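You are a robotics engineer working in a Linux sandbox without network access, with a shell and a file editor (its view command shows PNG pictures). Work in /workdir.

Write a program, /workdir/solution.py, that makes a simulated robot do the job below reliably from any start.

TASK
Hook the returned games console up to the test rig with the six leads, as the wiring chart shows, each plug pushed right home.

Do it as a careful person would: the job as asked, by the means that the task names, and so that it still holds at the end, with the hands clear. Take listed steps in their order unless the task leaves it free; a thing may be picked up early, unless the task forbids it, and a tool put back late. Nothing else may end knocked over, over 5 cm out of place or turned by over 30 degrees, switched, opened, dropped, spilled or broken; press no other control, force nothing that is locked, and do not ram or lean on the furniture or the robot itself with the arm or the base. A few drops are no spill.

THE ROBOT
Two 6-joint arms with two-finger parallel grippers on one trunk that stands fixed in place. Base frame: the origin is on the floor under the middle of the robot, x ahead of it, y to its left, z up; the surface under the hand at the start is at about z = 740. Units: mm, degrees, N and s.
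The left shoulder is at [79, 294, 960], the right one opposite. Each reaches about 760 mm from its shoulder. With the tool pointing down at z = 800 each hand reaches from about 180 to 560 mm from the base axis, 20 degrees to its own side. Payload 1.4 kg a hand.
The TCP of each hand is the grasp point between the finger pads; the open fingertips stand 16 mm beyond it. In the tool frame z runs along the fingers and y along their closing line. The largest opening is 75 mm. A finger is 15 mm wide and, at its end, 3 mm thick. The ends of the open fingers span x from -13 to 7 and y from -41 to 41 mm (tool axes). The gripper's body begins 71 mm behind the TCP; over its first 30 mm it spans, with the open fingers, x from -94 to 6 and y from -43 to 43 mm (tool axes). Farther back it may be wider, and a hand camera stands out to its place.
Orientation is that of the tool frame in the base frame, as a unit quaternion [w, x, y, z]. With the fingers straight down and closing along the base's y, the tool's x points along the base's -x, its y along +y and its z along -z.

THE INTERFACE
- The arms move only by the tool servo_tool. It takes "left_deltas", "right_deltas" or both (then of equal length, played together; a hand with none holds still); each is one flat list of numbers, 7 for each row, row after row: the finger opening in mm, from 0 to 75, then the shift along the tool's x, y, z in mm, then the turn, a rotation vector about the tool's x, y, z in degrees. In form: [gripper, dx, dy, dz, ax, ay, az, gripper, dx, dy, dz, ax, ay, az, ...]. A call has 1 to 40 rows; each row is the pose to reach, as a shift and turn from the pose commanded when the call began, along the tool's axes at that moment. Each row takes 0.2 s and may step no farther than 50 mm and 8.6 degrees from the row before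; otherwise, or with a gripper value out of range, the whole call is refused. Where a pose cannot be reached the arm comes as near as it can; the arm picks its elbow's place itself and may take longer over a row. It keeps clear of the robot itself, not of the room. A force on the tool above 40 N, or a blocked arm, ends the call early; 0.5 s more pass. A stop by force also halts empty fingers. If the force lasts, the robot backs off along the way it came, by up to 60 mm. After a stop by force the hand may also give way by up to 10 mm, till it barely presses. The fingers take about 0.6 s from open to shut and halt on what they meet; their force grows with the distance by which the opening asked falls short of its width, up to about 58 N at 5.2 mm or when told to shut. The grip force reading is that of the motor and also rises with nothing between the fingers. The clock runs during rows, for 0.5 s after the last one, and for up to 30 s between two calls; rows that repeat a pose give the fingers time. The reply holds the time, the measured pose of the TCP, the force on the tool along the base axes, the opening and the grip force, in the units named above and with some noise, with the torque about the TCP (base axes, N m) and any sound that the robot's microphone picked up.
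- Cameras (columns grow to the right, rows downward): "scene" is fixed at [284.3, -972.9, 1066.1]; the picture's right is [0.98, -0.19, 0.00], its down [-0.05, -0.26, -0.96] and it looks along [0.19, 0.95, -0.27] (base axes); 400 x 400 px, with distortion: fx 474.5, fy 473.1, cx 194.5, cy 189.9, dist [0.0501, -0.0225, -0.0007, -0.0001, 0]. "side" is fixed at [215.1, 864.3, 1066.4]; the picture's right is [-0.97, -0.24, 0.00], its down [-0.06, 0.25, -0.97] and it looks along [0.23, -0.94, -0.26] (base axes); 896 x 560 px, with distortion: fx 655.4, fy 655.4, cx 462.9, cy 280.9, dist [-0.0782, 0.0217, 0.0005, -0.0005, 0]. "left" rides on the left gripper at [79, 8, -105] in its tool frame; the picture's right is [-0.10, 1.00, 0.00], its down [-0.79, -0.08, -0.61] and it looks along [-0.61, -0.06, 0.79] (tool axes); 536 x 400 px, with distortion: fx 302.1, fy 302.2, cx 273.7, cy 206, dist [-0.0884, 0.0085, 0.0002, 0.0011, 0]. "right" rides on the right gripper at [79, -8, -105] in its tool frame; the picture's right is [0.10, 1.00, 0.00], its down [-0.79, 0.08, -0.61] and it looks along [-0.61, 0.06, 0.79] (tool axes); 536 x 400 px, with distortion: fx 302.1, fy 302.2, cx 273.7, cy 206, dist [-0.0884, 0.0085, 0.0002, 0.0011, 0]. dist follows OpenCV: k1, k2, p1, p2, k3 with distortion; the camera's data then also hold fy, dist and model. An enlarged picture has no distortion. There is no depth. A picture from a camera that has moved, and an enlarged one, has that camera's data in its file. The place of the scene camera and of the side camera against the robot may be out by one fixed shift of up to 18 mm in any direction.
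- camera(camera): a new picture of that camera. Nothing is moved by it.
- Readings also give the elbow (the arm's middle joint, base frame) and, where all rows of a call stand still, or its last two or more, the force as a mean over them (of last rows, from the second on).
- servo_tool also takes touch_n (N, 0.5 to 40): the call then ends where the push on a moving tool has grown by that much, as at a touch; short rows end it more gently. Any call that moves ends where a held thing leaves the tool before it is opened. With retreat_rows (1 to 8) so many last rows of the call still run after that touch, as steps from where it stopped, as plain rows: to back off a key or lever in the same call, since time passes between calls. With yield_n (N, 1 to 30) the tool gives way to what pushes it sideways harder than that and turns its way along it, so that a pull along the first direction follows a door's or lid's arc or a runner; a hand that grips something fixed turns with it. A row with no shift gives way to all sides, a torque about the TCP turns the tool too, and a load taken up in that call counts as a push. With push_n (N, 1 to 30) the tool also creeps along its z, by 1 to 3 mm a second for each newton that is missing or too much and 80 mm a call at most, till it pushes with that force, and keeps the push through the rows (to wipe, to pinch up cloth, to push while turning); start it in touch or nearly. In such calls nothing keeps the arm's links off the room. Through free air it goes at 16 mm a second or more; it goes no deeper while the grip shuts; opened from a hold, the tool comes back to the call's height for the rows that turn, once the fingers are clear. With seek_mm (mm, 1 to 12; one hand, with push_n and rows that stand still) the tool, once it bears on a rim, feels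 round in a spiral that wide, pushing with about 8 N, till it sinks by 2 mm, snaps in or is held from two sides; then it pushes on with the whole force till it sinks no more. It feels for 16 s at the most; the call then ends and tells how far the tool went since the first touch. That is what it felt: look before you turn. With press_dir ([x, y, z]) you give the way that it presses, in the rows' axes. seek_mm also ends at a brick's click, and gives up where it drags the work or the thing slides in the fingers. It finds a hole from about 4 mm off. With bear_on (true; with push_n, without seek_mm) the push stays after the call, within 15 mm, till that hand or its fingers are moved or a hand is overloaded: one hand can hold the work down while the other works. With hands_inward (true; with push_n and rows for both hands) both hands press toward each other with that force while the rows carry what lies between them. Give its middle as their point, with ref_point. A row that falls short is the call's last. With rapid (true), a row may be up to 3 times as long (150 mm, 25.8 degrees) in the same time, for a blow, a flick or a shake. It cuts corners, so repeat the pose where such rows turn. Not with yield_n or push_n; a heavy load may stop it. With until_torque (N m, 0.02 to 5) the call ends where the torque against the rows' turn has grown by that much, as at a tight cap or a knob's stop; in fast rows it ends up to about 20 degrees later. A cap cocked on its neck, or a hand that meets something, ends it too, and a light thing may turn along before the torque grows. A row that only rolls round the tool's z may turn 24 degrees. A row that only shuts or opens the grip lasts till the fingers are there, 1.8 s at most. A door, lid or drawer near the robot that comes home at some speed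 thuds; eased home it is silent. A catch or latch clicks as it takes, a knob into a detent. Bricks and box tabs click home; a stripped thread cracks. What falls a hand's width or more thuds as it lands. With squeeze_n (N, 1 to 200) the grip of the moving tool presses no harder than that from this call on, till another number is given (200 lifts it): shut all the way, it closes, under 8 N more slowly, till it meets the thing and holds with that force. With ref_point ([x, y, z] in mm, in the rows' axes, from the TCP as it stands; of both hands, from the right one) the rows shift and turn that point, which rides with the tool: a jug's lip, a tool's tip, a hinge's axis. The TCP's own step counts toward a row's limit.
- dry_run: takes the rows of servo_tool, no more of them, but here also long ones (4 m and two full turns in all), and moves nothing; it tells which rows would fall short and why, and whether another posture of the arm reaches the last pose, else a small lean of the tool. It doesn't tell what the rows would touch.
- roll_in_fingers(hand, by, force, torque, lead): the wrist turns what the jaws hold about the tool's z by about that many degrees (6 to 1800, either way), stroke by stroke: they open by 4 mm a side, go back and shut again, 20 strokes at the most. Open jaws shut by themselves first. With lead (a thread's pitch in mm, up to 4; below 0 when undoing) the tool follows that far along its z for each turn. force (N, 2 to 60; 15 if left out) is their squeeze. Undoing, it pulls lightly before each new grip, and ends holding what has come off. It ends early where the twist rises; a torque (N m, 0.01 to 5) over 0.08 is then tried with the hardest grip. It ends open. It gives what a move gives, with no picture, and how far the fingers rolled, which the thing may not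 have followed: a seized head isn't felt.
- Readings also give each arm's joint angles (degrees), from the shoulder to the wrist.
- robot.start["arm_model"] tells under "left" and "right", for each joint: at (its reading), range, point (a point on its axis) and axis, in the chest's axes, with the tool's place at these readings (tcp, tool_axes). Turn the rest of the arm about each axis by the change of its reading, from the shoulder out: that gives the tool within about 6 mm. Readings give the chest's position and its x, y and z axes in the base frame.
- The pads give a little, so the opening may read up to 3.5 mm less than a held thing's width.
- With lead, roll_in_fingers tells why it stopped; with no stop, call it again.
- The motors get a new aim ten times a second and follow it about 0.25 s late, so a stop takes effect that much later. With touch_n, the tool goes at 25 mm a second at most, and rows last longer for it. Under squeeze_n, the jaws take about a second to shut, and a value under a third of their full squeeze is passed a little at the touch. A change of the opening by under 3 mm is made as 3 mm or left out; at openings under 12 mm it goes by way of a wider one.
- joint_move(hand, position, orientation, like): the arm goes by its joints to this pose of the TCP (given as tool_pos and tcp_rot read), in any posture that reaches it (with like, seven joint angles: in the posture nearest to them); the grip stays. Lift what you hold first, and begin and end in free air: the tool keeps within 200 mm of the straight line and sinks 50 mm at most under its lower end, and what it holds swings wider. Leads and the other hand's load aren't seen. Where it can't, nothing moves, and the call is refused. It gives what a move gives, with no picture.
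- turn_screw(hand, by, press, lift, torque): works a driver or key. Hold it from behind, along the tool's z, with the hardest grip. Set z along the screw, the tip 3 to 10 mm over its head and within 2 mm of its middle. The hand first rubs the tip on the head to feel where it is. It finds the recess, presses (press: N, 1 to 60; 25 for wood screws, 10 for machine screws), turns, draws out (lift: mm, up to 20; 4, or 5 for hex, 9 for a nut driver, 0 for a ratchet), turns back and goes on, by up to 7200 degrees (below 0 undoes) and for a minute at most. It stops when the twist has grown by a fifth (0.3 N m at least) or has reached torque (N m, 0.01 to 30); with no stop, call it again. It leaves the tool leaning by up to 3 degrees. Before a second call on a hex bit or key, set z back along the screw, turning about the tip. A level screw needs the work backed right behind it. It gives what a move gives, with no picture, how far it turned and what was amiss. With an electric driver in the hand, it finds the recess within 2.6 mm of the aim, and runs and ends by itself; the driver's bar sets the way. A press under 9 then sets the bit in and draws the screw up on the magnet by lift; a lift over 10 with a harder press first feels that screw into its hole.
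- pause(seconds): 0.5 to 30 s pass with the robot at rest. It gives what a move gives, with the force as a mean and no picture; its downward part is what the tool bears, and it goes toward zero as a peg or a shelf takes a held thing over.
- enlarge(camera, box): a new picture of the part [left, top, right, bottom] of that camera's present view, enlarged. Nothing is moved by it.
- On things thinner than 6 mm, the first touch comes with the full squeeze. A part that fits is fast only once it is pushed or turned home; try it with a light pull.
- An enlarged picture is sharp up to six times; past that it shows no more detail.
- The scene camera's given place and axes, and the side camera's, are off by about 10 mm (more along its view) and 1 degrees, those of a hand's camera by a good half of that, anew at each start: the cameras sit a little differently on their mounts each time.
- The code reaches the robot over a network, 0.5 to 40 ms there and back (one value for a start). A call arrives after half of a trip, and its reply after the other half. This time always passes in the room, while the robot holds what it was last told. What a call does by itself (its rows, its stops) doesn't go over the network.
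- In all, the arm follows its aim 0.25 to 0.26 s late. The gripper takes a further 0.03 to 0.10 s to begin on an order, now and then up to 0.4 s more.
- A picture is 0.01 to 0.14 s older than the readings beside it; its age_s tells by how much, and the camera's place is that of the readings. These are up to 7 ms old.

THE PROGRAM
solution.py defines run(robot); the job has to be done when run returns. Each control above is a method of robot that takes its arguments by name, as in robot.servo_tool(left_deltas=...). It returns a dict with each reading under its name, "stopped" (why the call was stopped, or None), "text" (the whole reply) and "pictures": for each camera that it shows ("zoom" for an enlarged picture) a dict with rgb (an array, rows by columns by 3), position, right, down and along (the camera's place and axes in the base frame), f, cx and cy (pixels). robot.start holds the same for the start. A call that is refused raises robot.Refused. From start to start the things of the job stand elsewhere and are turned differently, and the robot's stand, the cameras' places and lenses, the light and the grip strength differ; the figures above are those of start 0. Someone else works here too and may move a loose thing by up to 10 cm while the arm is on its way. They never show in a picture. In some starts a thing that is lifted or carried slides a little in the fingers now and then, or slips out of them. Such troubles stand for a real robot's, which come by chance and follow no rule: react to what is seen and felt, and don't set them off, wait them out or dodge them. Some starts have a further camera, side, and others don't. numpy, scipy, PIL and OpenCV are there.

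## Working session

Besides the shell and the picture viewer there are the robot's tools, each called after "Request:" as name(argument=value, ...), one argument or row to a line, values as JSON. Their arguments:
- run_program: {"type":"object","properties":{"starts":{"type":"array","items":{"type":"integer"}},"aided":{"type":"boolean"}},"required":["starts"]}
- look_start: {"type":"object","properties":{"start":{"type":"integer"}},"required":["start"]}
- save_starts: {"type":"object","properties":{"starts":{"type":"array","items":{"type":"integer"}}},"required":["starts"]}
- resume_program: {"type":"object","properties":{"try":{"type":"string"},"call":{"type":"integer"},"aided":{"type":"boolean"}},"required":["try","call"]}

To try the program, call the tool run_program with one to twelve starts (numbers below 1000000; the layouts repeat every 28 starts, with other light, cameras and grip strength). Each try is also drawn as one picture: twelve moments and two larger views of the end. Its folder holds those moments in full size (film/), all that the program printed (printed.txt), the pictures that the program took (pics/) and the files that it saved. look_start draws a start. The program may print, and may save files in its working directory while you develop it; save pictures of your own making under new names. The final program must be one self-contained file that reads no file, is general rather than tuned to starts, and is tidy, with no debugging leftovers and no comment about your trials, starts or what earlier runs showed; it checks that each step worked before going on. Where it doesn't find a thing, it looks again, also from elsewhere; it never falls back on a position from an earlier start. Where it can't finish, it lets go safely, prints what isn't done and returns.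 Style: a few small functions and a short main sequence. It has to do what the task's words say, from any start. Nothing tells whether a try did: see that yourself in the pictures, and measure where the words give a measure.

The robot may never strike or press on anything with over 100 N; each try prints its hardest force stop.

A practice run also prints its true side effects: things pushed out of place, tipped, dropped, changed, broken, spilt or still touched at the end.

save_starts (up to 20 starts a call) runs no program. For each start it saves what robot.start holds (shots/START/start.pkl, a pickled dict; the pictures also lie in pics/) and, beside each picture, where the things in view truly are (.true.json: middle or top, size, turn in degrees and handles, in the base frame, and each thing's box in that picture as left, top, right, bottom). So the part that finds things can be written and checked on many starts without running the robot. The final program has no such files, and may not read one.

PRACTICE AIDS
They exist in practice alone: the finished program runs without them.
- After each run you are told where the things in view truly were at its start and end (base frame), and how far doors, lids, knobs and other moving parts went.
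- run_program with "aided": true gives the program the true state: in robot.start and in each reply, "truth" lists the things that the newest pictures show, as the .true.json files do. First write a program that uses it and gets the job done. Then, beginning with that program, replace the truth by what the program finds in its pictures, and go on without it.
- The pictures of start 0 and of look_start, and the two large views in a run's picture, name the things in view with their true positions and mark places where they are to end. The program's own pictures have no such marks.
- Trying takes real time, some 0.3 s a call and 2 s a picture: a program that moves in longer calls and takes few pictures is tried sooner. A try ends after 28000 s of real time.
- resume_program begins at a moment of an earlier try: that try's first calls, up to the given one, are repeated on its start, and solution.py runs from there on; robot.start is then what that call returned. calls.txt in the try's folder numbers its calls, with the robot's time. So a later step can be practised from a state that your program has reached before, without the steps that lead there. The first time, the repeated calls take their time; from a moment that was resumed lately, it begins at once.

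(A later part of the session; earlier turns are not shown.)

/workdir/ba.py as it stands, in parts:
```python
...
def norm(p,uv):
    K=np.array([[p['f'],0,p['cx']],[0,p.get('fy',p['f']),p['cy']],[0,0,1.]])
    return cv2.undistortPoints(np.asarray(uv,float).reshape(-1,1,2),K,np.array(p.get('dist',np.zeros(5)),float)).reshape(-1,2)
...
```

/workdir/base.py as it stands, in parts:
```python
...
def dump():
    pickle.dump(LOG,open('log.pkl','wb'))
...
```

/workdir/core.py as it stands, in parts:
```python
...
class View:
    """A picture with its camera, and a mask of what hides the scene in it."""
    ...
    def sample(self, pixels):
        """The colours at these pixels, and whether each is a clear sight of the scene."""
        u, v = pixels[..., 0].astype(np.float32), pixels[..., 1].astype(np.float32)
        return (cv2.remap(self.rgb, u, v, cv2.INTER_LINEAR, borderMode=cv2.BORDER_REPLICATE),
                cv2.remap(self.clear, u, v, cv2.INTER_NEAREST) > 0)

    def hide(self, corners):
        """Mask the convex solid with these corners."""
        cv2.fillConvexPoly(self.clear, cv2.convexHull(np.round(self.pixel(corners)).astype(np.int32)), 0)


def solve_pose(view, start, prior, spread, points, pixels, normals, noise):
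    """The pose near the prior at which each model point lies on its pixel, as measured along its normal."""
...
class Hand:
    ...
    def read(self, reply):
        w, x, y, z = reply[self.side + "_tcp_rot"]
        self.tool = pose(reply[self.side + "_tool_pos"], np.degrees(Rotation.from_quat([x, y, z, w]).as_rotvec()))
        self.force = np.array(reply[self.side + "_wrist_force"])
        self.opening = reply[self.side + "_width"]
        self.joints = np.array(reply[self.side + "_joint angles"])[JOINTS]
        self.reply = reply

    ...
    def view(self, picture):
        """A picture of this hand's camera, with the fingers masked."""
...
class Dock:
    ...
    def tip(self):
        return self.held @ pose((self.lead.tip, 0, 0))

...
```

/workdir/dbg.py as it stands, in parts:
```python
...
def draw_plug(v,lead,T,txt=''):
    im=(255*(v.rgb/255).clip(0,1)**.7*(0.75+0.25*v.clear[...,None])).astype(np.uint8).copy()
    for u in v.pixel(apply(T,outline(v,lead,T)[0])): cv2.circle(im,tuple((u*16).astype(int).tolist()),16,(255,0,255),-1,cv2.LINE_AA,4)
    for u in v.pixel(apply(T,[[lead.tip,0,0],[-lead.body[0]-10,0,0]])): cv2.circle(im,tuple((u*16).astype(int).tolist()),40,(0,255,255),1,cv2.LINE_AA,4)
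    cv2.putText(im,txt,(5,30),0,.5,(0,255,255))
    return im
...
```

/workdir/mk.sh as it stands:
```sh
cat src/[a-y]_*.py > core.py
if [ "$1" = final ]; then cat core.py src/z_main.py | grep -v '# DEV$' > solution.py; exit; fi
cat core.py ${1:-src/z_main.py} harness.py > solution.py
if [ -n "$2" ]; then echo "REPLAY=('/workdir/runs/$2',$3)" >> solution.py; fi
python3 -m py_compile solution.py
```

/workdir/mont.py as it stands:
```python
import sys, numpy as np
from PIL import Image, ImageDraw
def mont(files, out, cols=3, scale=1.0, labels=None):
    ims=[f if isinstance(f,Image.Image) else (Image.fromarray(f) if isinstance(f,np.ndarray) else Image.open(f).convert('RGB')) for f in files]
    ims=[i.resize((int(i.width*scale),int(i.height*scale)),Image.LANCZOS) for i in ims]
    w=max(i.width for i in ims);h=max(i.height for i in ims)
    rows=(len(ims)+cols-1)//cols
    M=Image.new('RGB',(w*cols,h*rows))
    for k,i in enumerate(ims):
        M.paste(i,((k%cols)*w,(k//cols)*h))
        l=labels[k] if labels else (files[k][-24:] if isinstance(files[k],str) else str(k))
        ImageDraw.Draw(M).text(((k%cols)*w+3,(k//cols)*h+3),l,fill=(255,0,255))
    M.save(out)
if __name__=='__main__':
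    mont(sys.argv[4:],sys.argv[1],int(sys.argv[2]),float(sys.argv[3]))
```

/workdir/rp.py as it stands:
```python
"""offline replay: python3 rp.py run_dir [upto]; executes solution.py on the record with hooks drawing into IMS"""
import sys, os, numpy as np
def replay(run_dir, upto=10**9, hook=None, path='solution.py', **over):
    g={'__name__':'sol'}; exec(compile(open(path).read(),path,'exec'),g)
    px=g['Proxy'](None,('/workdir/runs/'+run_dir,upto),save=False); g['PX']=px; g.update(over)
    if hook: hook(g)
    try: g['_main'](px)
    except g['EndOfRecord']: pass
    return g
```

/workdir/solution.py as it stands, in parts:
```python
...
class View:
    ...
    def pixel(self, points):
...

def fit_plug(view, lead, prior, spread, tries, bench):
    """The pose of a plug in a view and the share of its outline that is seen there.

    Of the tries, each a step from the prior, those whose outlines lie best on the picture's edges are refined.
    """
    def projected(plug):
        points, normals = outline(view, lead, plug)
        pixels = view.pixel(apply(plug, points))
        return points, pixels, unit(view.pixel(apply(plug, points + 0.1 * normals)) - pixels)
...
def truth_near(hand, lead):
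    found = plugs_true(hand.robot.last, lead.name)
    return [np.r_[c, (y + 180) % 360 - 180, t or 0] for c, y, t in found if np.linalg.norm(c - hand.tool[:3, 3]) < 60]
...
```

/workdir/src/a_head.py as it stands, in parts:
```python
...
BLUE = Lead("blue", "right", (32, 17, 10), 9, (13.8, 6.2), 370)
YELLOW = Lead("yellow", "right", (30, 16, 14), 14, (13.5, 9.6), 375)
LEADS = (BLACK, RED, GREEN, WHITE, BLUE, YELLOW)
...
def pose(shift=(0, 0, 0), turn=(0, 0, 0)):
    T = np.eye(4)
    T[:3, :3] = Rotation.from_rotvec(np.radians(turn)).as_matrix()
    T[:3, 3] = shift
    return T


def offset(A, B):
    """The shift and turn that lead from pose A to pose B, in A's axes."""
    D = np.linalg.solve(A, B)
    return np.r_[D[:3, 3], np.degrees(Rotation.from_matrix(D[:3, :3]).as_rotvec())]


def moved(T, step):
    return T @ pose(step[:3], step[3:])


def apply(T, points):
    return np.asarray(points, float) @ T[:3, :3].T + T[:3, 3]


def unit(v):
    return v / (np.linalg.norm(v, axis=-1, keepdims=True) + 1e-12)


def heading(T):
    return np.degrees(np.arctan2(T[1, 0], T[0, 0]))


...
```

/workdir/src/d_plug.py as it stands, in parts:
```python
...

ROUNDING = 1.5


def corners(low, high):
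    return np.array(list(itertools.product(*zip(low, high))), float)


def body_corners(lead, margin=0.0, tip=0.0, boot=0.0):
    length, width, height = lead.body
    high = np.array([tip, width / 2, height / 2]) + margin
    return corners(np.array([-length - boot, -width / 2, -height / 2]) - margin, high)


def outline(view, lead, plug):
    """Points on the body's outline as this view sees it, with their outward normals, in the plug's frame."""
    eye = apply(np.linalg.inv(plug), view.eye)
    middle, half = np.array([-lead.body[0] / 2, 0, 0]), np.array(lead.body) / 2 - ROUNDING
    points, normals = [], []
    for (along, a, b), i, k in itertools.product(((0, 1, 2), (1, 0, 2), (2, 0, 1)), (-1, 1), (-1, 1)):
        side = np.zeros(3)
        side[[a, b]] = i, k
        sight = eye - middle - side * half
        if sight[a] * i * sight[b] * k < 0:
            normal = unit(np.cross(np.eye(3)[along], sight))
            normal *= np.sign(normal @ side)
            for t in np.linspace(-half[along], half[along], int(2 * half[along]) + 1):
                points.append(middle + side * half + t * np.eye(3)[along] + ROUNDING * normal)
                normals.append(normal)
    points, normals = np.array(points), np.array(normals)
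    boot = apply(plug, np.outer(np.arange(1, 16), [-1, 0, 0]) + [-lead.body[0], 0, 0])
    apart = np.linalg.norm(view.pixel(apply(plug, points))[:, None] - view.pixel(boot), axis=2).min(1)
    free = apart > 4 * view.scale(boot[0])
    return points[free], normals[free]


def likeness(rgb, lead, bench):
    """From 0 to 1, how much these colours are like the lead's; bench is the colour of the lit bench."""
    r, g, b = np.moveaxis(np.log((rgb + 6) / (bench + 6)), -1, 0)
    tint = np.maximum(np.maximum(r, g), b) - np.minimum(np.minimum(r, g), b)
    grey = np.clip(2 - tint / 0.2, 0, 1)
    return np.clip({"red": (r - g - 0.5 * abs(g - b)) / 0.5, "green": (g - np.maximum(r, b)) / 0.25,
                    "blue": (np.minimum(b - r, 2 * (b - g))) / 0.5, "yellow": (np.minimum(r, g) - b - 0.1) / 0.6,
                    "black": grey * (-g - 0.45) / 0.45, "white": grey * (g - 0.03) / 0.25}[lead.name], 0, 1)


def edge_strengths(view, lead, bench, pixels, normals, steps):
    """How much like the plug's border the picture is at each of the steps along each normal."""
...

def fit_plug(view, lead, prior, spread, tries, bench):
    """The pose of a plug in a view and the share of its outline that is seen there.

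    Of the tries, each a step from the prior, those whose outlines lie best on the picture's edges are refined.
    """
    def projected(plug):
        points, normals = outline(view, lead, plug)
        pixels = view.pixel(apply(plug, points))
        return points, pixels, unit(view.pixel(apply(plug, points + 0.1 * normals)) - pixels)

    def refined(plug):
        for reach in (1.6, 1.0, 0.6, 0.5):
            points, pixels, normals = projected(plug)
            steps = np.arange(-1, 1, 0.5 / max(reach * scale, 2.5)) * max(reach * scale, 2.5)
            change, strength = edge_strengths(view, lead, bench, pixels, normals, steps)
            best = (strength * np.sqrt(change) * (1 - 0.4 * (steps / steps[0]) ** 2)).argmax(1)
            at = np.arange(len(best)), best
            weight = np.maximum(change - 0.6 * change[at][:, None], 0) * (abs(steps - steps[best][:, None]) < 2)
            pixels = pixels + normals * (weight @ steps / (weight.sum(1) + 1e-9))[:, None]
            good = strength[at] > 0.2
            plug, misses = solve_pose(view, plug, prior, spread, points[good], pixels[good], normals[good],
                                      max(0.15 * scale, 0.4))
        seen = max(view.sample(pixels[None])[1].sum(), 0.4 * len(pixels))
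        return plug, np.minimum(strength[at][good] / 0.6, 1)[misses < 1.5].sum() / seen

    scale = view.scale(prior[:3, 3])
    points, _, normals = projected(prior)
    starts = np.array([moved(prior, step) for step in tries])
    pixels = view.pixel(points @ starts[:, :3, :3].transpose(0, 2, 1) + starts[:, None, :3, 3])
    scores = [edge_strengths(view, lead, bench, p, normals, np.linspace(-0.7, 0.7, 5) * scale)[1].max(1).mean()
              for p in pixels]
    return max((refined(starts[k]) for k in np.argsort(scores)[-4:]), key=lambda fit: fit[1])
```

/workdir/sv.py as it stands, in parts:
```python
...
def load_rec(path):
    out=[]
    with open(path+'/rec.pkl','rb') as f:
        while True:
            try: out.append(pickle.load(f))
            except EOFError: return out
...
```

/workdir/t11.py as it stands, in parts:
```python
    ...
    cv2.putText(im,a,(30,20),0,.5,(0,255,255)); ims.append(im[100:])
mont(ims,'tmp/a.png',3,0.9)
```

```bash
cd /workdir && cat > vw.py <<'E'
"""vw.py run calls... : montage of the plug fits (or raw pictures) made at these calls, by offline replay"""
from rp import *
import sys, cv2
from mont import mont
def collect(run, want, path=None):
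    ims={}
    def hook(g):
        H=g['Hand']; ol=H.look; of=g['fit_plug']
        def look(self,*a,**k):
            if g['PX'].n>=max(want): raise g['EndOfRecord']()
            v=ol(self,*a,**k)
            if g['PX'].n in want: ims[g['PX'].n]=(255*(v.rgb/255)**.8).astype(np.uint8).copy()
            return v
        def fit(v,lead,*a,**k):
            P,q=of(v,lead,*a,**k); n=g['PX'].n
            if n in want:
                for u in v.pixel(g['apply'](P,g['outline'](v,lead,P)[0])): cv2.circle(ims[n],tuple((u*16).astype(int).tolist()),18,(255,0,255),-1,cv2.LINE_AA,4)
            return P,q
        H.look=look; g['fit_plug']=fit
    replay(run,hook=hook,path=path or f'runs/{run}/solution.py')
    return [(f'{run} {n}',cv2.resize(im,(536,400),interpolation=cv2.INTER_AREA)) for n,im in ims.items()]
if __name__=='__main__':
    out=[]
    for a in sys.argv[3:]:
        run,calls=a.split(':'); r,s=run.split('.'); out+=collect(f'{int(r):03d}_start{s}',eval(calls+','))
    mont([i for _,i in out],'tmp/a.png',int(sys.argv[1]),float(sys.argv[2]),[n for n,_ in out])
E
python3 vw.py 4 0.68 20.0:293,318,347,391,399,401,403,413,415,503,527,70 && echo ok
```

```text
[156 171s] FAILED plug
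[270 309s] FAILED plug
[319 371s] FAILED plug
[392 464s] FAILED plug
[418 499s] FAILED pick
[528 638s] FAILED plug
[532 644s] seated 1
ok
```

View /workdir/tmp/a.png

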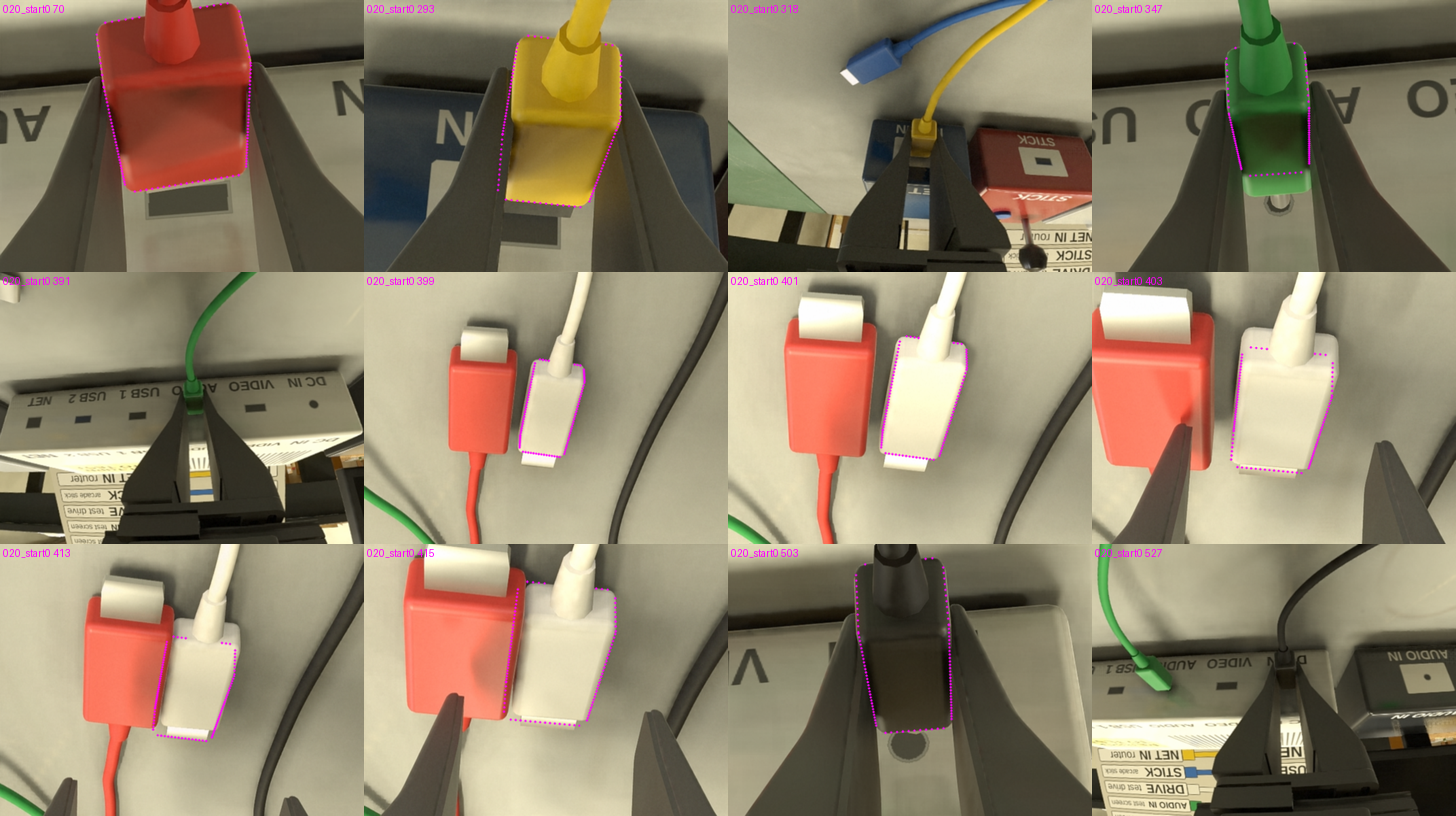

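```bash
cd /workdir && python3 - <<'E'
from sv import *
np.set_printoptions(precision=0,suppress=True,linewidth=200)
for run,ns in (('020_start8',(97,284,285,458,504,505,506,575,624)),('020_start0',(313,314,315,316,387,388,389))):
    rec=load_rec('runs/'+run)
    for n in ns:
        e=rec[n]; side='left' if 'left_deltas' in e[2] else 'right'; rows=np.array(e[2][side+'_deltas']).reshape(-1,7)
        print(n,'dt %.1f'%(e[3]['time']-rec[n-1][3]['time']),len(rows),np.linalg.norm(rows[:,1:4],axis=1),np.linalg.norm(rows[:,4:],axis=1).max().round(),(e[3]['stopped'] or '')[:18])
E
```

```text
97 dt 2.8 11 [ 38.  76. 115. 153. 153. 153. 153. 115.  76.  38.   0.] 31.0 
284 dt 2.9 11 [ 36.  73. 110. 147. 147. 147. 147. 110.  73.  36.   0.] 30.0 
285 dt 2.5 19 [ 24.  49.  73.  98. 123. 147. 172. 197. 197. 197. 197. 172. 147. 123.  98.  73.  49.  24.   0.] 40.0 stopped in row 11 
458 dt 3.0 11 [ 36.  72. 109. 146. 146. 146. 146. 109.  72.  36.   0.] 29.0 
504 dt 2.8 11 [ 26.  53.  80. 107. 107. 107. 107.  80.  53.  26.   0.] 21.0 
505 dt 2.6 17 [ 40.  60.  80. 100. 121. 141. 161. 161. 161. 161. 141. 121. 100.  80.  60.  40.   0.] 31.0 stopped in row 11 
506 dt 2.6 20 [ 28.  56.  84. 110. 137. 163. 190. 215. 242. 242. 242. 242. 215. 190. 163. 137. 110.  84.  58.  32.] 48.0 stopped in row 11 
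575 dt 4.4 19 [ 20.  40.  60.  81. 101. 122. 142. 162. 162. 162. 162. 142. 122. 101.  81.  60.  40.  20.   0.] 32.0 
624 dt 2.7 11 [ 38.  76. 114. 153. 153. 153. 153. 114.  76.  38.   0.] 31.0 
313 dt 2.7 11 [ 26.  52.  78. 104. 104. 104. 104.  78.  52.  26.   0.] 21.0 
314 dt 2.0 13 [ 39.  78. 117. 137. 157. 157. 157. 157. 137. 117.  78.  39.   0.] 32.0 stopped in row 8 (
315 dt 2.4 20 [ 31.  62.  93. 119. 144. 170. 196. 221. 247. 247. 247. 247. 221. 196. 170. 144. 119.  93.  67.  42.] 51.0 stopped in row 10 
316 dt 2.2 20 [ 35.  70. 105. 137. 170. 201. 234. 265. 297. 297. 297. 297. 265. 234. 201. 170. 137. 105.  73.  42.] 61.0 stopped in row 9 (
387 dt 2.7 11 [ 35.  69. 104. 139. 139. 139. 139. 104.  69.  35.   0.] 28.0 
388 dt 2.8 19 [ 23.  46.  69.  93. 116. 139. 162. 185. 185. 185. 185. 162. 139. 116.  93.  69.  46.  23.   0.] 37.0 stopped in row 12 
389 dt 2.4 20 [ 28.  56.  84. 113. 142. 170. 199. 226. 254. 254. 254. 254. 226. 199. 170. 142. 113.  84.  56.  28.] 54.0 stopped in row 10 
```

```bash
cd /workdir && grep -E '^\S+ \S+ (white|black|red|green|blue|yellow) \[' runs/020_start8/log.txt | cut -c1-150; cat > ds.py <<'E'
"""dump every plug fit of these runs: ds.py 020_start0 ... -> tmp/ds_<run>.pkl"""
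from rp import *
import sys,pickle,io,contextlib
from multiprocessing import Pool
def one(run):
    out=[]
    def hook(g):
        of=g['fit_plug']
        def fit(v,lead,prior,*a,**k):
            P,q=of(v,lead,prior,*a,**k); d=dict(v.__dict__); d['rgb']=d['rgb'].astype(np.float16); d['clear']=d['clear'].copy()
            out.append(dict(run=run,n=g['PX'].n,view=d,lead=lead.name,prior=prior,fit=P,share=q,args=a,caller=sys._getframe(1).f_code.co_name,truth=g['plugs_true'](g['PX'].last,lead.name)))
            return P,q
        g['fit_plug']=fit
    with contextlib.redirect_stdout(io.StringIO()): replay(run,hook=hook,path=f'runs/{run}/solution.py')
    pickle.dump(out,open(f'tmp/ds_{run}.pkl','wb')); return run,len(out)
if __name__=='__main__':
    import cv2; cv2.setNumThreads(1); print(Pool(2).map(one,sys.argv[1:]))
E
python3 ds.py 019_start0 019_start8 020_start0 020_start8
```

```text
[23 16s] black [(1.31, 385, 318, 80), (1.14, 291, -132, -105), (0.3, 558, 197, -85), (0.29, 528, 106, 89)]
[23 16s] red [(2.56, 495, 431, 85), (1.6, 485, -42, -90)]
[23 16s] green [(2.18, 396, 19, -95), (1.76, 438, 392, 85), (1.29, 387, 193, -100), (0.9, 405, 262, 95)]
[47 37s] white [(1.53, 376, -392, -90), (0.81, 547, -234, 75), (0.77, 342, -12, 95), (0.57, 509, -291, 80)]
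[47 37s] blue [(1.75, 473, -127, 100), (1.09, 561, -571, -75), (0.37, 534, -458, 130), (0.27, 526, -529, -114)]
[47 37s] yellow [(2.69, 422, -61, 80), (2.37, 393, -509, -90)]
[103 110s] blue [(1.1, 480, -452, -50)]
[174 198s] white [(1.31, 378, -385, -85), (0.57, 571, -451, 105), (0.44, 566, -235, 80), (0.29, 516, -197, -175)]
[291 349s] red [(1.33, 464, 373, 70)]
[464 560s] green [(1.07, 398, 269, 89)]
[524 637s] yellow [(1.1, 373, -534, -90)]
[581 711s] black [(1.0, 303, 2, -100), (0.54, 531, 94, -145), (0.4, 572, -212, -80), (0.3, 327, -56, 115)]
[('019_start0', 36), ('019_start8', 31), ('020_start0', 39), ('020_start8', 51)]
```

```bash
cd /workdir && python3 - <<'E'
p='src/d_plug.py'; s=open(p).read()
a=s.index('def outline('); b=s.index('def likeness(')
s=s[:a]+'''def silhouette(view, plug, solid, rounding):
    """Points round a box with rounded edges as the view sees it, with their outward normals, in the plug's frame."""
    ring = solid[cv2.convexHull(np.float32(view.pixel(apply(plug, solid))), returnPoints=False).ravel()]
    sides, sight = np.roll(ring, -1, 0) - ring, apply(np.linalg.inv(plug), view.eye) - ring
    outward = unit(np.cross(sides, sight))
    outward *= np.sign((outward * (ring - solid.mean(0))).sum(1))[:, None]
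    points, normals = [], []
    for start, side, normal, before, ray in zip(ring, sides, outward, np.roll(outward, 1, 0), sight):
        shares = np.linspace(0, 1, int(np.clip(np.linalg.norm(np.cross(side, unit(ray))), 2, 14)))
        points += [start] + [start + share * side for share in shares]
        normals += [unit(normal + before)] + [normal] * len(shares)
    return np.array(points) + rounding * np.array(normals), np.array(normals)


def outline(view, lead, plug):
    """The part of the body's silhouette that the cable's boot doesn't hide."""
    points, normals = silhouette(view, plug, body_corners(lead, -ROUNDING), ROUNDING - RIM)
    boot = apply(plug, np.outer(np.arange(1, 16), [-1, 0, 0]) + [-lead.body[0], 0, 0])
    apart = np.linalg.norm(view.pixel(apply(plug, points))[:, None] - view.pixel(boot), axis=2).min(1)
    free = apart > 4 * view.scale(boot[0])
    return points[free], normals[free]


def tip_outline(view, lead, plug):
    """The part of the tip's silhouette that the body doesn't hide."""
    half = np.array([lead.hole[0], lead.hole[-1]]) / 2 - 1.3
    points, normals = silhouette(view, plug, corners((0, *-half), (lead.tip - 0.5, *half)), 0.5)
    body = cv2.convexHull(np.float32(view.pixel(apply(plug, body_corners(lead, 0.5)))))
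    free = [cv2.pointPolygonTest(body, pixel.tolist(), False) < 0 for pixel in view.pixel(apply(plug, points))]
    return points[free], normals[free]


'''+s[b:]
s=s.replace("ROUNDING = 1.5\n","ROUNDING = 1.5  # of a body's edges\nRIM = 0.2  # the shaded rim by which a body looks smaller than it is\n")
a=s.index('def fit_plug(')
s=s[:a]+'''def fit_plug(view, lead, prior, spread, tries, bench):
    """The pose of a plug in a view and the share of its outline that is seen there.

    Of the tries, each a step from the prior, those whose outlines lie best on the picture's edges are refined.
    """
    def projected(plug, points, normals):
        pixels = view.pixel(apply(plug, points))
        return pixels, unit(view.pixel(apply(plug, points + 0.1 * normals)) - pixels)

    def support(plug, shape, slack):
        if len(shape[0]) == 0:
            return 0.0, 0.0
        steps = np.linspace(-slack, slack, 5) * scale
        change, strength = edge_strengths(view, lead, bench, *projected(plug, *shape), steps)
        return np.tanh(change / 0.08).max(1).mean(), strength.max(1).mean()

    def score(plug, body, tip, slack):
        strain = np.square(offset(prior, plug) / spread).sum()
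        return support(plug, body, slack)[1] + 0.015 * len(tip[0]) ** 0.8 * support(plug, tip, 0.7)[0] - 0.012 * strain

    def refined(plug):
        for reach in (1.6, 1.0, 0.6, 0.5):
            points, normals = outline(view, lead, plug)
            pixels, normals = projected(plug, points, normals)
            steps = np.arange(-1, 1, 0.5 / max(reach * scale, 2.5)) * max(reach * scale, 2.5)
            change, strength = edge_strengths(view, lead, bench, pixels, normals, steps)
            best = (strength * np.sqrt(change) * (1 - 0.4 * (steps / steps[0]) ** 2)).argmax(1)
            at = np.arange(len(best)), best
            weight = np.maximum(change - 0.6 * change[at][:, None], 0) * (abs(steps - steps[best][:, None]) < 2)
            pixels = pixels + normals * (weight @ steps / (weight.sum(1) + 1e-9))[:, None]
            good = strength[at] > 0.15
            plug, misses = solve_pose(view, plug, prior, np.divide(spread, 3), points[good], pixels[good],
                                      normals[good], max(0.15 * scale, 0.4))
        seen = max(view.sample(pixels[None])[1].sum(), 0.4 * len(pixels))
        share = np.minimum(strength[at][good] / 0.6, 1)[misses < 2].sum() / seen
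        return score(plug, outline(view, lead, plug), tip_outline(view, lead, plug), 0.25), plug, share

    scale = view.scale(prior[:3, 3])
    shapes = outline(view, lead, prior), tip_outline(view, lead, prior)
    scores = np.array([score(moved(prior, step), *shapes, 0.7) for step in tries])
    fits = []
    while len(fits) < 5 and scores.max() > -9:
        step = tries[scores.argmax()]
        fits.append(refined(moved(prior, step)))
        scores[np.linalg.norm((tries - step) * (1, 1, 1, 0, 0.4, 0.3), axis=1) < 3.2] = -9
    return max(fits, key=lambda fit: fit[0])[1:]
'''
open(p,'w').write(s)
p='src/a_head.py'; s=open(p).read()
s=s.replace("(30, 16, 14), 14","(30, 15, 14), 14"); open(p,'w').write(s)
E
sh mk.sh; cat > t14.py <<'E'
from dbg import *
import glob,sys,core
from multiprocessing import Pool
L={l.name:l for l in LEADS}
def load(pat):
    out=[]
    for f in sorted(glob.glob(f'tmp/ds_{pat}*.pkl')):
        for d in pickle.load(open(f,'rb')):
            v=View.__new__(View); v.__dict__.update(d['view']); v.rgb=v.rgb.astype(np.float32); d['v']=v; out.append(d)
    return out
def groups(D):
    G=[]
    for d in D:
        if d['caller']!='pick_up': continue
        if d['args'][0][0]==9 and (not G or len(G[-1])!=2 or d['n']-G[-1][-1]['n']>3): G.append([])
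        G[-1].append(d)
    return [g for g in G if len(g)==3]
def chain(g):
    lead=L[g[0]['lead']]; P=g[0]['prior']; res=[]; t=time.time()
    for d,(reach,ang) in zip(g,((6,3.5),(8,2),(6,1.5))):
        sh=np.arange(-reach,reach+1,2)
        P,q=fit_plug(d['v'],lead,P,(reach,reach,reach*.7,ang,ang,1.7*ang),steps(sh,sh,yaws=(-4,0,4) if ang>3 else (0,)),d['args'][2]); res.append((P,q))
    return res,time.time()-t
if __name__=='__main__':
    cv2.setNumThreads(1); G=groups(load('020')+load('019')); ims=[]
    for g,(res,t) in zip(G,Pool(2).map(chain,G)):
        lead=L[g[0]['lead']]
        print(g[0]['run'],g[0]['n'],lead.name,' | '.join('z %.1f r %.1f p %.1f q %.2f'%(P[2,3],*offset(pose(P[:3,3],(0,0,heading(P))),P)[3:5],q) for P,q in res),'%.1fs'%t)
        if lead.name in sys.argv[1:]: ims+=[cv2.resize(draw_plug(d['v'],lead,P,f"{d['n']} {q:.2f}"),(536,400),interpolation=cv2.INTER_AREA) for d,(P,q) in zip(g,res)]
    if ims: mont(ims,'tmp/a.png',6,.5)
E
python3 t14.py white yellow
```

```text
020_start0 51 red z 750.9 r 0.9 p -0.0 q 0.98 | z 749.3 r 0.8 p -0.4 q 1.00 | z 750.0 r 0.7 p -1.1 q 0.96 0.3s
020_start0 163 blue z 749.1 r -1.4 p -1.6 q 1.00 | z 748.0 r -0.7 p -1.6 q 0.92 | z 748.5 r -1.0 p -1.4 q 0.97 0.3s
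020_start0 277 yellow z 746.7 r 2.1 p 0.6 q 1.00 | z 748.3 r 2.8 p 2.2 q 0.98 | z 748.4 r 3.1 p 1.6 q 0.98 0.3s
020_start0 326 green z 747.1 r -1.0 p 2.2 q 0.66 | z 749.1 r -0.1 p 2.4 q 0.90 | z 750.7 r 0.6 p 3.7 q 0.69 0.3s
020_start0 399 white z 746.2 r 1.9 p -6.1 q 0.82 | z 746.6 r 1.5 p -6.1 q 0.93 | z 747.4 r 0.7 p -4.8 q 0.84 0.3s
020_start0 411 white z 746.1 r 0.6 p 4.6 q 0.85 | z 745.8 r 1.6 p 4.4 q 0.83 | z 746.5 r 2.1 p 4.4 q 0.75 0.3s
020_start0 422 black z 749.1 r -0.1 p -0.5 q 0.71 | z 747.4 r -0.8 p 0.8 q 1.00 | z 747.3 r -0.9 p 0.8 q 0.98 0.3s
020_start0 470 black z 747.3 r -1.1 p -1.3 q 0.93 | z 747.5 r -1.0 p -1.4 q 0.95 | z 747.4 r -0.7 p -1.1 q 0.92 0.3s
020_start0 483 black z 747.2 r -2.1 p 0.0 q 0.97 | z 747.1 r 0.5 p -1.1 q 0.97 | z 747.2 r 0.7 p 0.1 q 1.00 0.3s
020_start8 51 blue z 747.4 r -2.6 p 1.6 q 0.98 | z 747.1 r -3.4 p 1.4 q 1.00 | z 747.1 r -3.7 p 1.1 q 1.00 0.3s
020_start8 106 blue z 750.1 r -0.9 p -1.9 q 0.95 | z 748.7 r -1.3 p -1.7 q 0.98 | z 748.2 r -1.5 p -1.8 q 1.00 0.4s
020_start8 164 white z 742.8 r 0.3 p 3.2 q 0.51 | z 745.1 r -0.1 p 3.3 q 0.34 | z 744.6 r -0.1 p 3.5 q 0.46 0.3s
020_start8 183 red z 755.4 r 1.0 p -2.4 q 0.98 | z 753.9 r 1.1 p -3.0 q 1.00 | z 754.0 r 1.2 p -3.1 q 1.00 0.3s
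020_start8 294 red z 749.7 r -3.5 p 0.1 q 0.95 | z 748.1 r -3.8 p -0.5 q 0.99 | z 747.9 r -3.7 p -0.3 q 0.99 0.3s
020_start8 409 green z 751.0 r 2.0 p -2.1 q 0.87 | z 751.4 r 2.1 p -2.1 q 0.88 | z 750.9 r 1.7 p -2.2 q 0.88 0.3s
020_start8 467 green z 744.3 r -3.3 p 2.4 q 0.98 | z 745.3 r -3.3 p 3.1 q 1.00 | z 745.4 r -3.7 p 3.3 q 1.00 0.3s
020_start8 514 yellow z 751.5 r -2.5 p -0.5 q 0.94 | z 750.7 r -1.1 p -0.8 q 0.97 | z 750.3 r 0.6 p -1.5 q 1.00 0.3s
020_start8 527 yellow z 751.8 r -2.0 p -0.8 q 0.98 | z 751.1 r -1.0 p -0.1 q 1.00 | z 751.6 r 0.9 p -0.7 q 0.95 0.3s
020_start8 539 black z 746.3 r 0.7 p 1.6 q 0.90 | z 746.2 r -2.4 p 1.3 q 1.00 | z 747.1 r -3.3 p 1.1 q 1.00 0.3s
020_start8 584 black z 750.7 r -0.7 p -3.9 q 0.96 | z 751.4 r -0.4 p -4.0 q 0.97 | z 751.6 r 0.1 p -3.5 q 1.00 0.3s
019_start0 55 red z 750.1 r 0.4 p -4.1 q 0.50 | z 749.5 r 0.6 p -1.9 q 0.97 | z 749.0 r 0.9 p -1.0 q 0.94 0.3s
019_start0 67 blue z 749.1 r 0.5 p -2.5 q 0.98 | z 747.9 r 0.1 p -2.3 q 1.00 | z 748.4 r -0.1 p -2.5 q 0.98 0.3s
019_start0 180 yellow z 750.1 r 1.1 p -0.4 q 0.95 | z 748.2 r 1.3 p -0.1 q 1.00 | z 747.9 r 1.6 p -0.2 q 1.00 0.3s
019_start0 300 green z 747.3 r 0.5 p 3.0 q 0.55 | z 749.7 r 1.0 p 2.2 q 0.98 | z 748.7 r 1.3 p 2.3 q 0.91 0.3s
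019_start0 313 green z 748.6 r 0.4 p 1.1 q 1.00 | z 748.0 r 0.4 p 0.7 q 1.00 | z 747.3 r 0.5 p 0.4 q 1.00 0.3s
019_start0 338 black z 746.9 r -0.4 p 1.6 q 0.65 | z 747.4 r -0.9 p 1.2 q 1.00 | z 747.4 r -1.0 p 0.9 q 0.98 0.4s
019_start0 397 black z 748.2 r -3.0 p -0.9 q 0.80 | z 748.2 r -3.4 p -1.2 q 0.84 | z 746.9 r -1.7 p -1.2 q 0.83 0.3s
019_start0 410 black z 748.6 r 0.5 p 0.5 q 1.00 | z 747.9 r 0.3 p 0.8 q 0.99 | z 748.7 r 0.5 p 0.6 q 1.00 0.3s
019_start8 51 blue z 751.0 r -1.7 p -0.7 q 0.98 | z 750.7 r -2.6 p -0.0 q 0.98 | z 749.6 r -2.8 p -0.1 q 0.98 0.3s
019_start8 64 blue z 749.8 r -1.9 p -0.8 q 0.98 | z 749.1 r -2.5 p -0.0 q 0.98 | z 747.3 r -2.8 p 0.0 q 1.00 0.3s
019_start8 83 green z 746.8 r 3.0 p -3.4 q 0.46 | z 749.7 r 4.4 p -5.0 q 0.51 | z 749.4 r 3.6 p -5.6 q 0.50 0.3s
019_start8 96 green z 745.0 r -0.9 p -2.2 q 0.44 | z 744.7 r -1.5 p -2.4 q 0.35 | z 742.8 r -0.7 p -2.6 q 0.50 0.3s
019_start8 108 yellow z 752.6 r -0.9 p -2.0 q 0.97 | z 748.5 r -0.8 p -1.9 q 1.00 | z 746.0 r -0.6 p -1.7 q 1.00 0.3s
019_start8 121 yellow z 751.2 r -0.9 p -0.7 q 0.97 | z 747.8 r -0.2 p -0.8 q 0.99 | z 746.8 r -0.3 p -0.7 q 1.00 0.3s
019_start8 140 black z 746.9 r -1.6 p 2.2 q 0.98 | z 746.3 r -2.8 p 2.0 q 0.75 | z 744.3 r -1.6 p 2.1 q 0.93 0.3s
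019_start8 152 white z 750.6 r -2.4 p -0.6 q 0.96 | z 746.8 r -2.5 p -0.7 q 0.99 | z 746.8 r -2.4 p -1.0 q 1.00 0.3s
019_start8 165 white z 750.7 r -2.0 p 0.8 q 0.92 | z 748.6 r -2.5 p 0.0 q 0.98 | z 749.3 r -3.1 p 0.3 q 0.63 0.3s
```

```bash
cd /workdir; ls; wc -l src/*; cat mk.sh; cat harness.py
```

```text
__pycache__
a5.py
ba.py
ba2.py
base.py
core.py
dbg.py
ds.py
dv.py
e1.py
e10.py
e11.py
e12.py
e13.py
e14.py
e14b.py
e2.py
e3.py
e4.py
e5.py
e6.py
e7.py
e8.py
e8_base.py
e9.py
harness.py
lg.py
mk.sh
mont.py
o1.py
o2.py
o3.py
pics
rp.py
runs
sh.py
shots
solution.py
src
src_old1
start0
sv.py
t1.py
t10.py
t11.py
t12.py
t13.py
t14.py
t2.py
t3.py
t3a.py
t4.py
t5.py
t6.py
t7.py
t8.py
t9.py
tmp
vw.py
x_common.py
   73 src/a_head.py
   52 src/b_view.py
   98 src/c_face.py
  114 src/d_plug.py
   35 src/d_spot.py
  163 src/e_hand.py
   69 src/f_find.py
   82 src/g_pick.py
  121 src/h_dock.py
   44 src/z_main.py
  851 total
cat src/[a-y]_*.py > core.py
if [ "$1" = final ]; then cat core.py src/z_main.py | grep -v '# DEV$' > solution.py; exit; fi
cat core.py ${1:-src/z_main.py} harness.py > solution.py
if [ -n "$2" ]; then echo "REPLAY=('/workdir/runs/$2',$3)" >> solution.py; fi
python3 -m py_compile solution.py


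# ================================================================ dev harness
import pickle, copy, traceback, time as _time
np.set_printoptions(precision=1, suppress=True, linewidth=200)
def _pack(r):
    r = dict(r); r['pictures'] = {k: dict(p, rgb=cv2.imencode('.png', p['rgb'], [cv2.IMWRITE_PNG_COMPRESSION, 1])[1].tobytes()) for k, p in r.get('pictures', {}).items()}
    return r
def _unpack(r):
    r = dict(r); r['pictures'] = {k: dict(p, rgb=cv2.imdecode(np.frombuffer(p['rgb'], np.uint8), 1)) for k, p in r.get('pictures', {}).items()}
    return r
def load_rec(path):
    out = []
    with open(path + '/rec.pkl', 'rb') as f:
        while True:
            try: out.append(pickle.load(f))
            except EOFError: return out
class EndOfRecord(BaseException): pass
class FakeRefused(Exception): pass
class Proxy:
    def __init__(self, robot, replay=None, save=True):
        self.r = robot; self.n = 0; self.i = 0; self.old = []; self.truth = {}; self.t = 0
        self.Refused = robot.Refused if robot else FakeRefused
        self.f = open('rec.pkl', 'wb') if save else None
        if replay:
            rec = load_rec(replay[0]); self.old = [e for e in rec[1:] if e[0] <= replay[1]]; first = rec[0]; self.start = _unpack(first[3])
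        else:
            self.start = robot.start; first = (0, 'start', {}, _pack(robot.start))
        self.put(first)
    def put(self, e):
        if self.f: pickle.dump(e, self.f); self.f.flush()
    def __getattr__(self, name):
        def call(**kw):
            if self.i < len(self.old):
                e = self.old[self.i]; self.i += 1; self.n = e[0]
                assert e[1] == name, ('replay differs', e[0], e[1], name)
                self.put(e)
                if isinstance(e[3], str): raise self.Refused(e[3])
                r = _unpack(e[3])
            else:
                if self.r is None: raise EndOfRecord()
                self.n += 1
                try: r = getattr(self.r, name)(**kw)
                except self.Refused as x:
                    self.put((self.n, name, kw, str(x))); print('REFUSED', name, x); raise
                self.put((self.n, name, kw, _pack(r)))
            self.last = r; self.t = r.get('time', self.t)
            return r
        return call
    @property
    def live(self): return self.i >= len(self.old)
_main = run
PX = None
def say(*a):
    print('[%d %.0fs]' % (PX.n, PX.t), *[round(float(x), 2) if isinstance(x, (float, np.floating)) else x for x in a])
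def plugs_true(reply, name):
    t = reply.get('truth'); t = t['things'] if isinstance(t, dict) else t or []
    return [(np.array(x['centre']), x.get('yaw', 0) + 90, x.get('tilt')) for x in t if x['name'] == name + ' plug']
def run(robot):
    global PX
    PX = Proxy(robot, globals().get('REPLAY'))
    try: _main(PX)
    except Exception: print(traceback.format_exc())
_say = say
_LOG = []
def say(*a):
    line = '[%d %.0fs] ' % (PX.n, PX.t) + ' '.join(str(round(float(x), 2)) if isinstance(x, (float, np.floating)) else str(x) for x in a)
    line = ' '.join(line.replace('array(', '').replace('np.float64', '').split()).replace('[ ', '[')
    _LOG.append(line)
    if PX.f:
        with open('log.txt', 'a') as f: f.write(line + '\n')
    if not PX.f and globals().get('LOUD') or any(w in line for w in ('FAILED', 'seated')): print(line)
```

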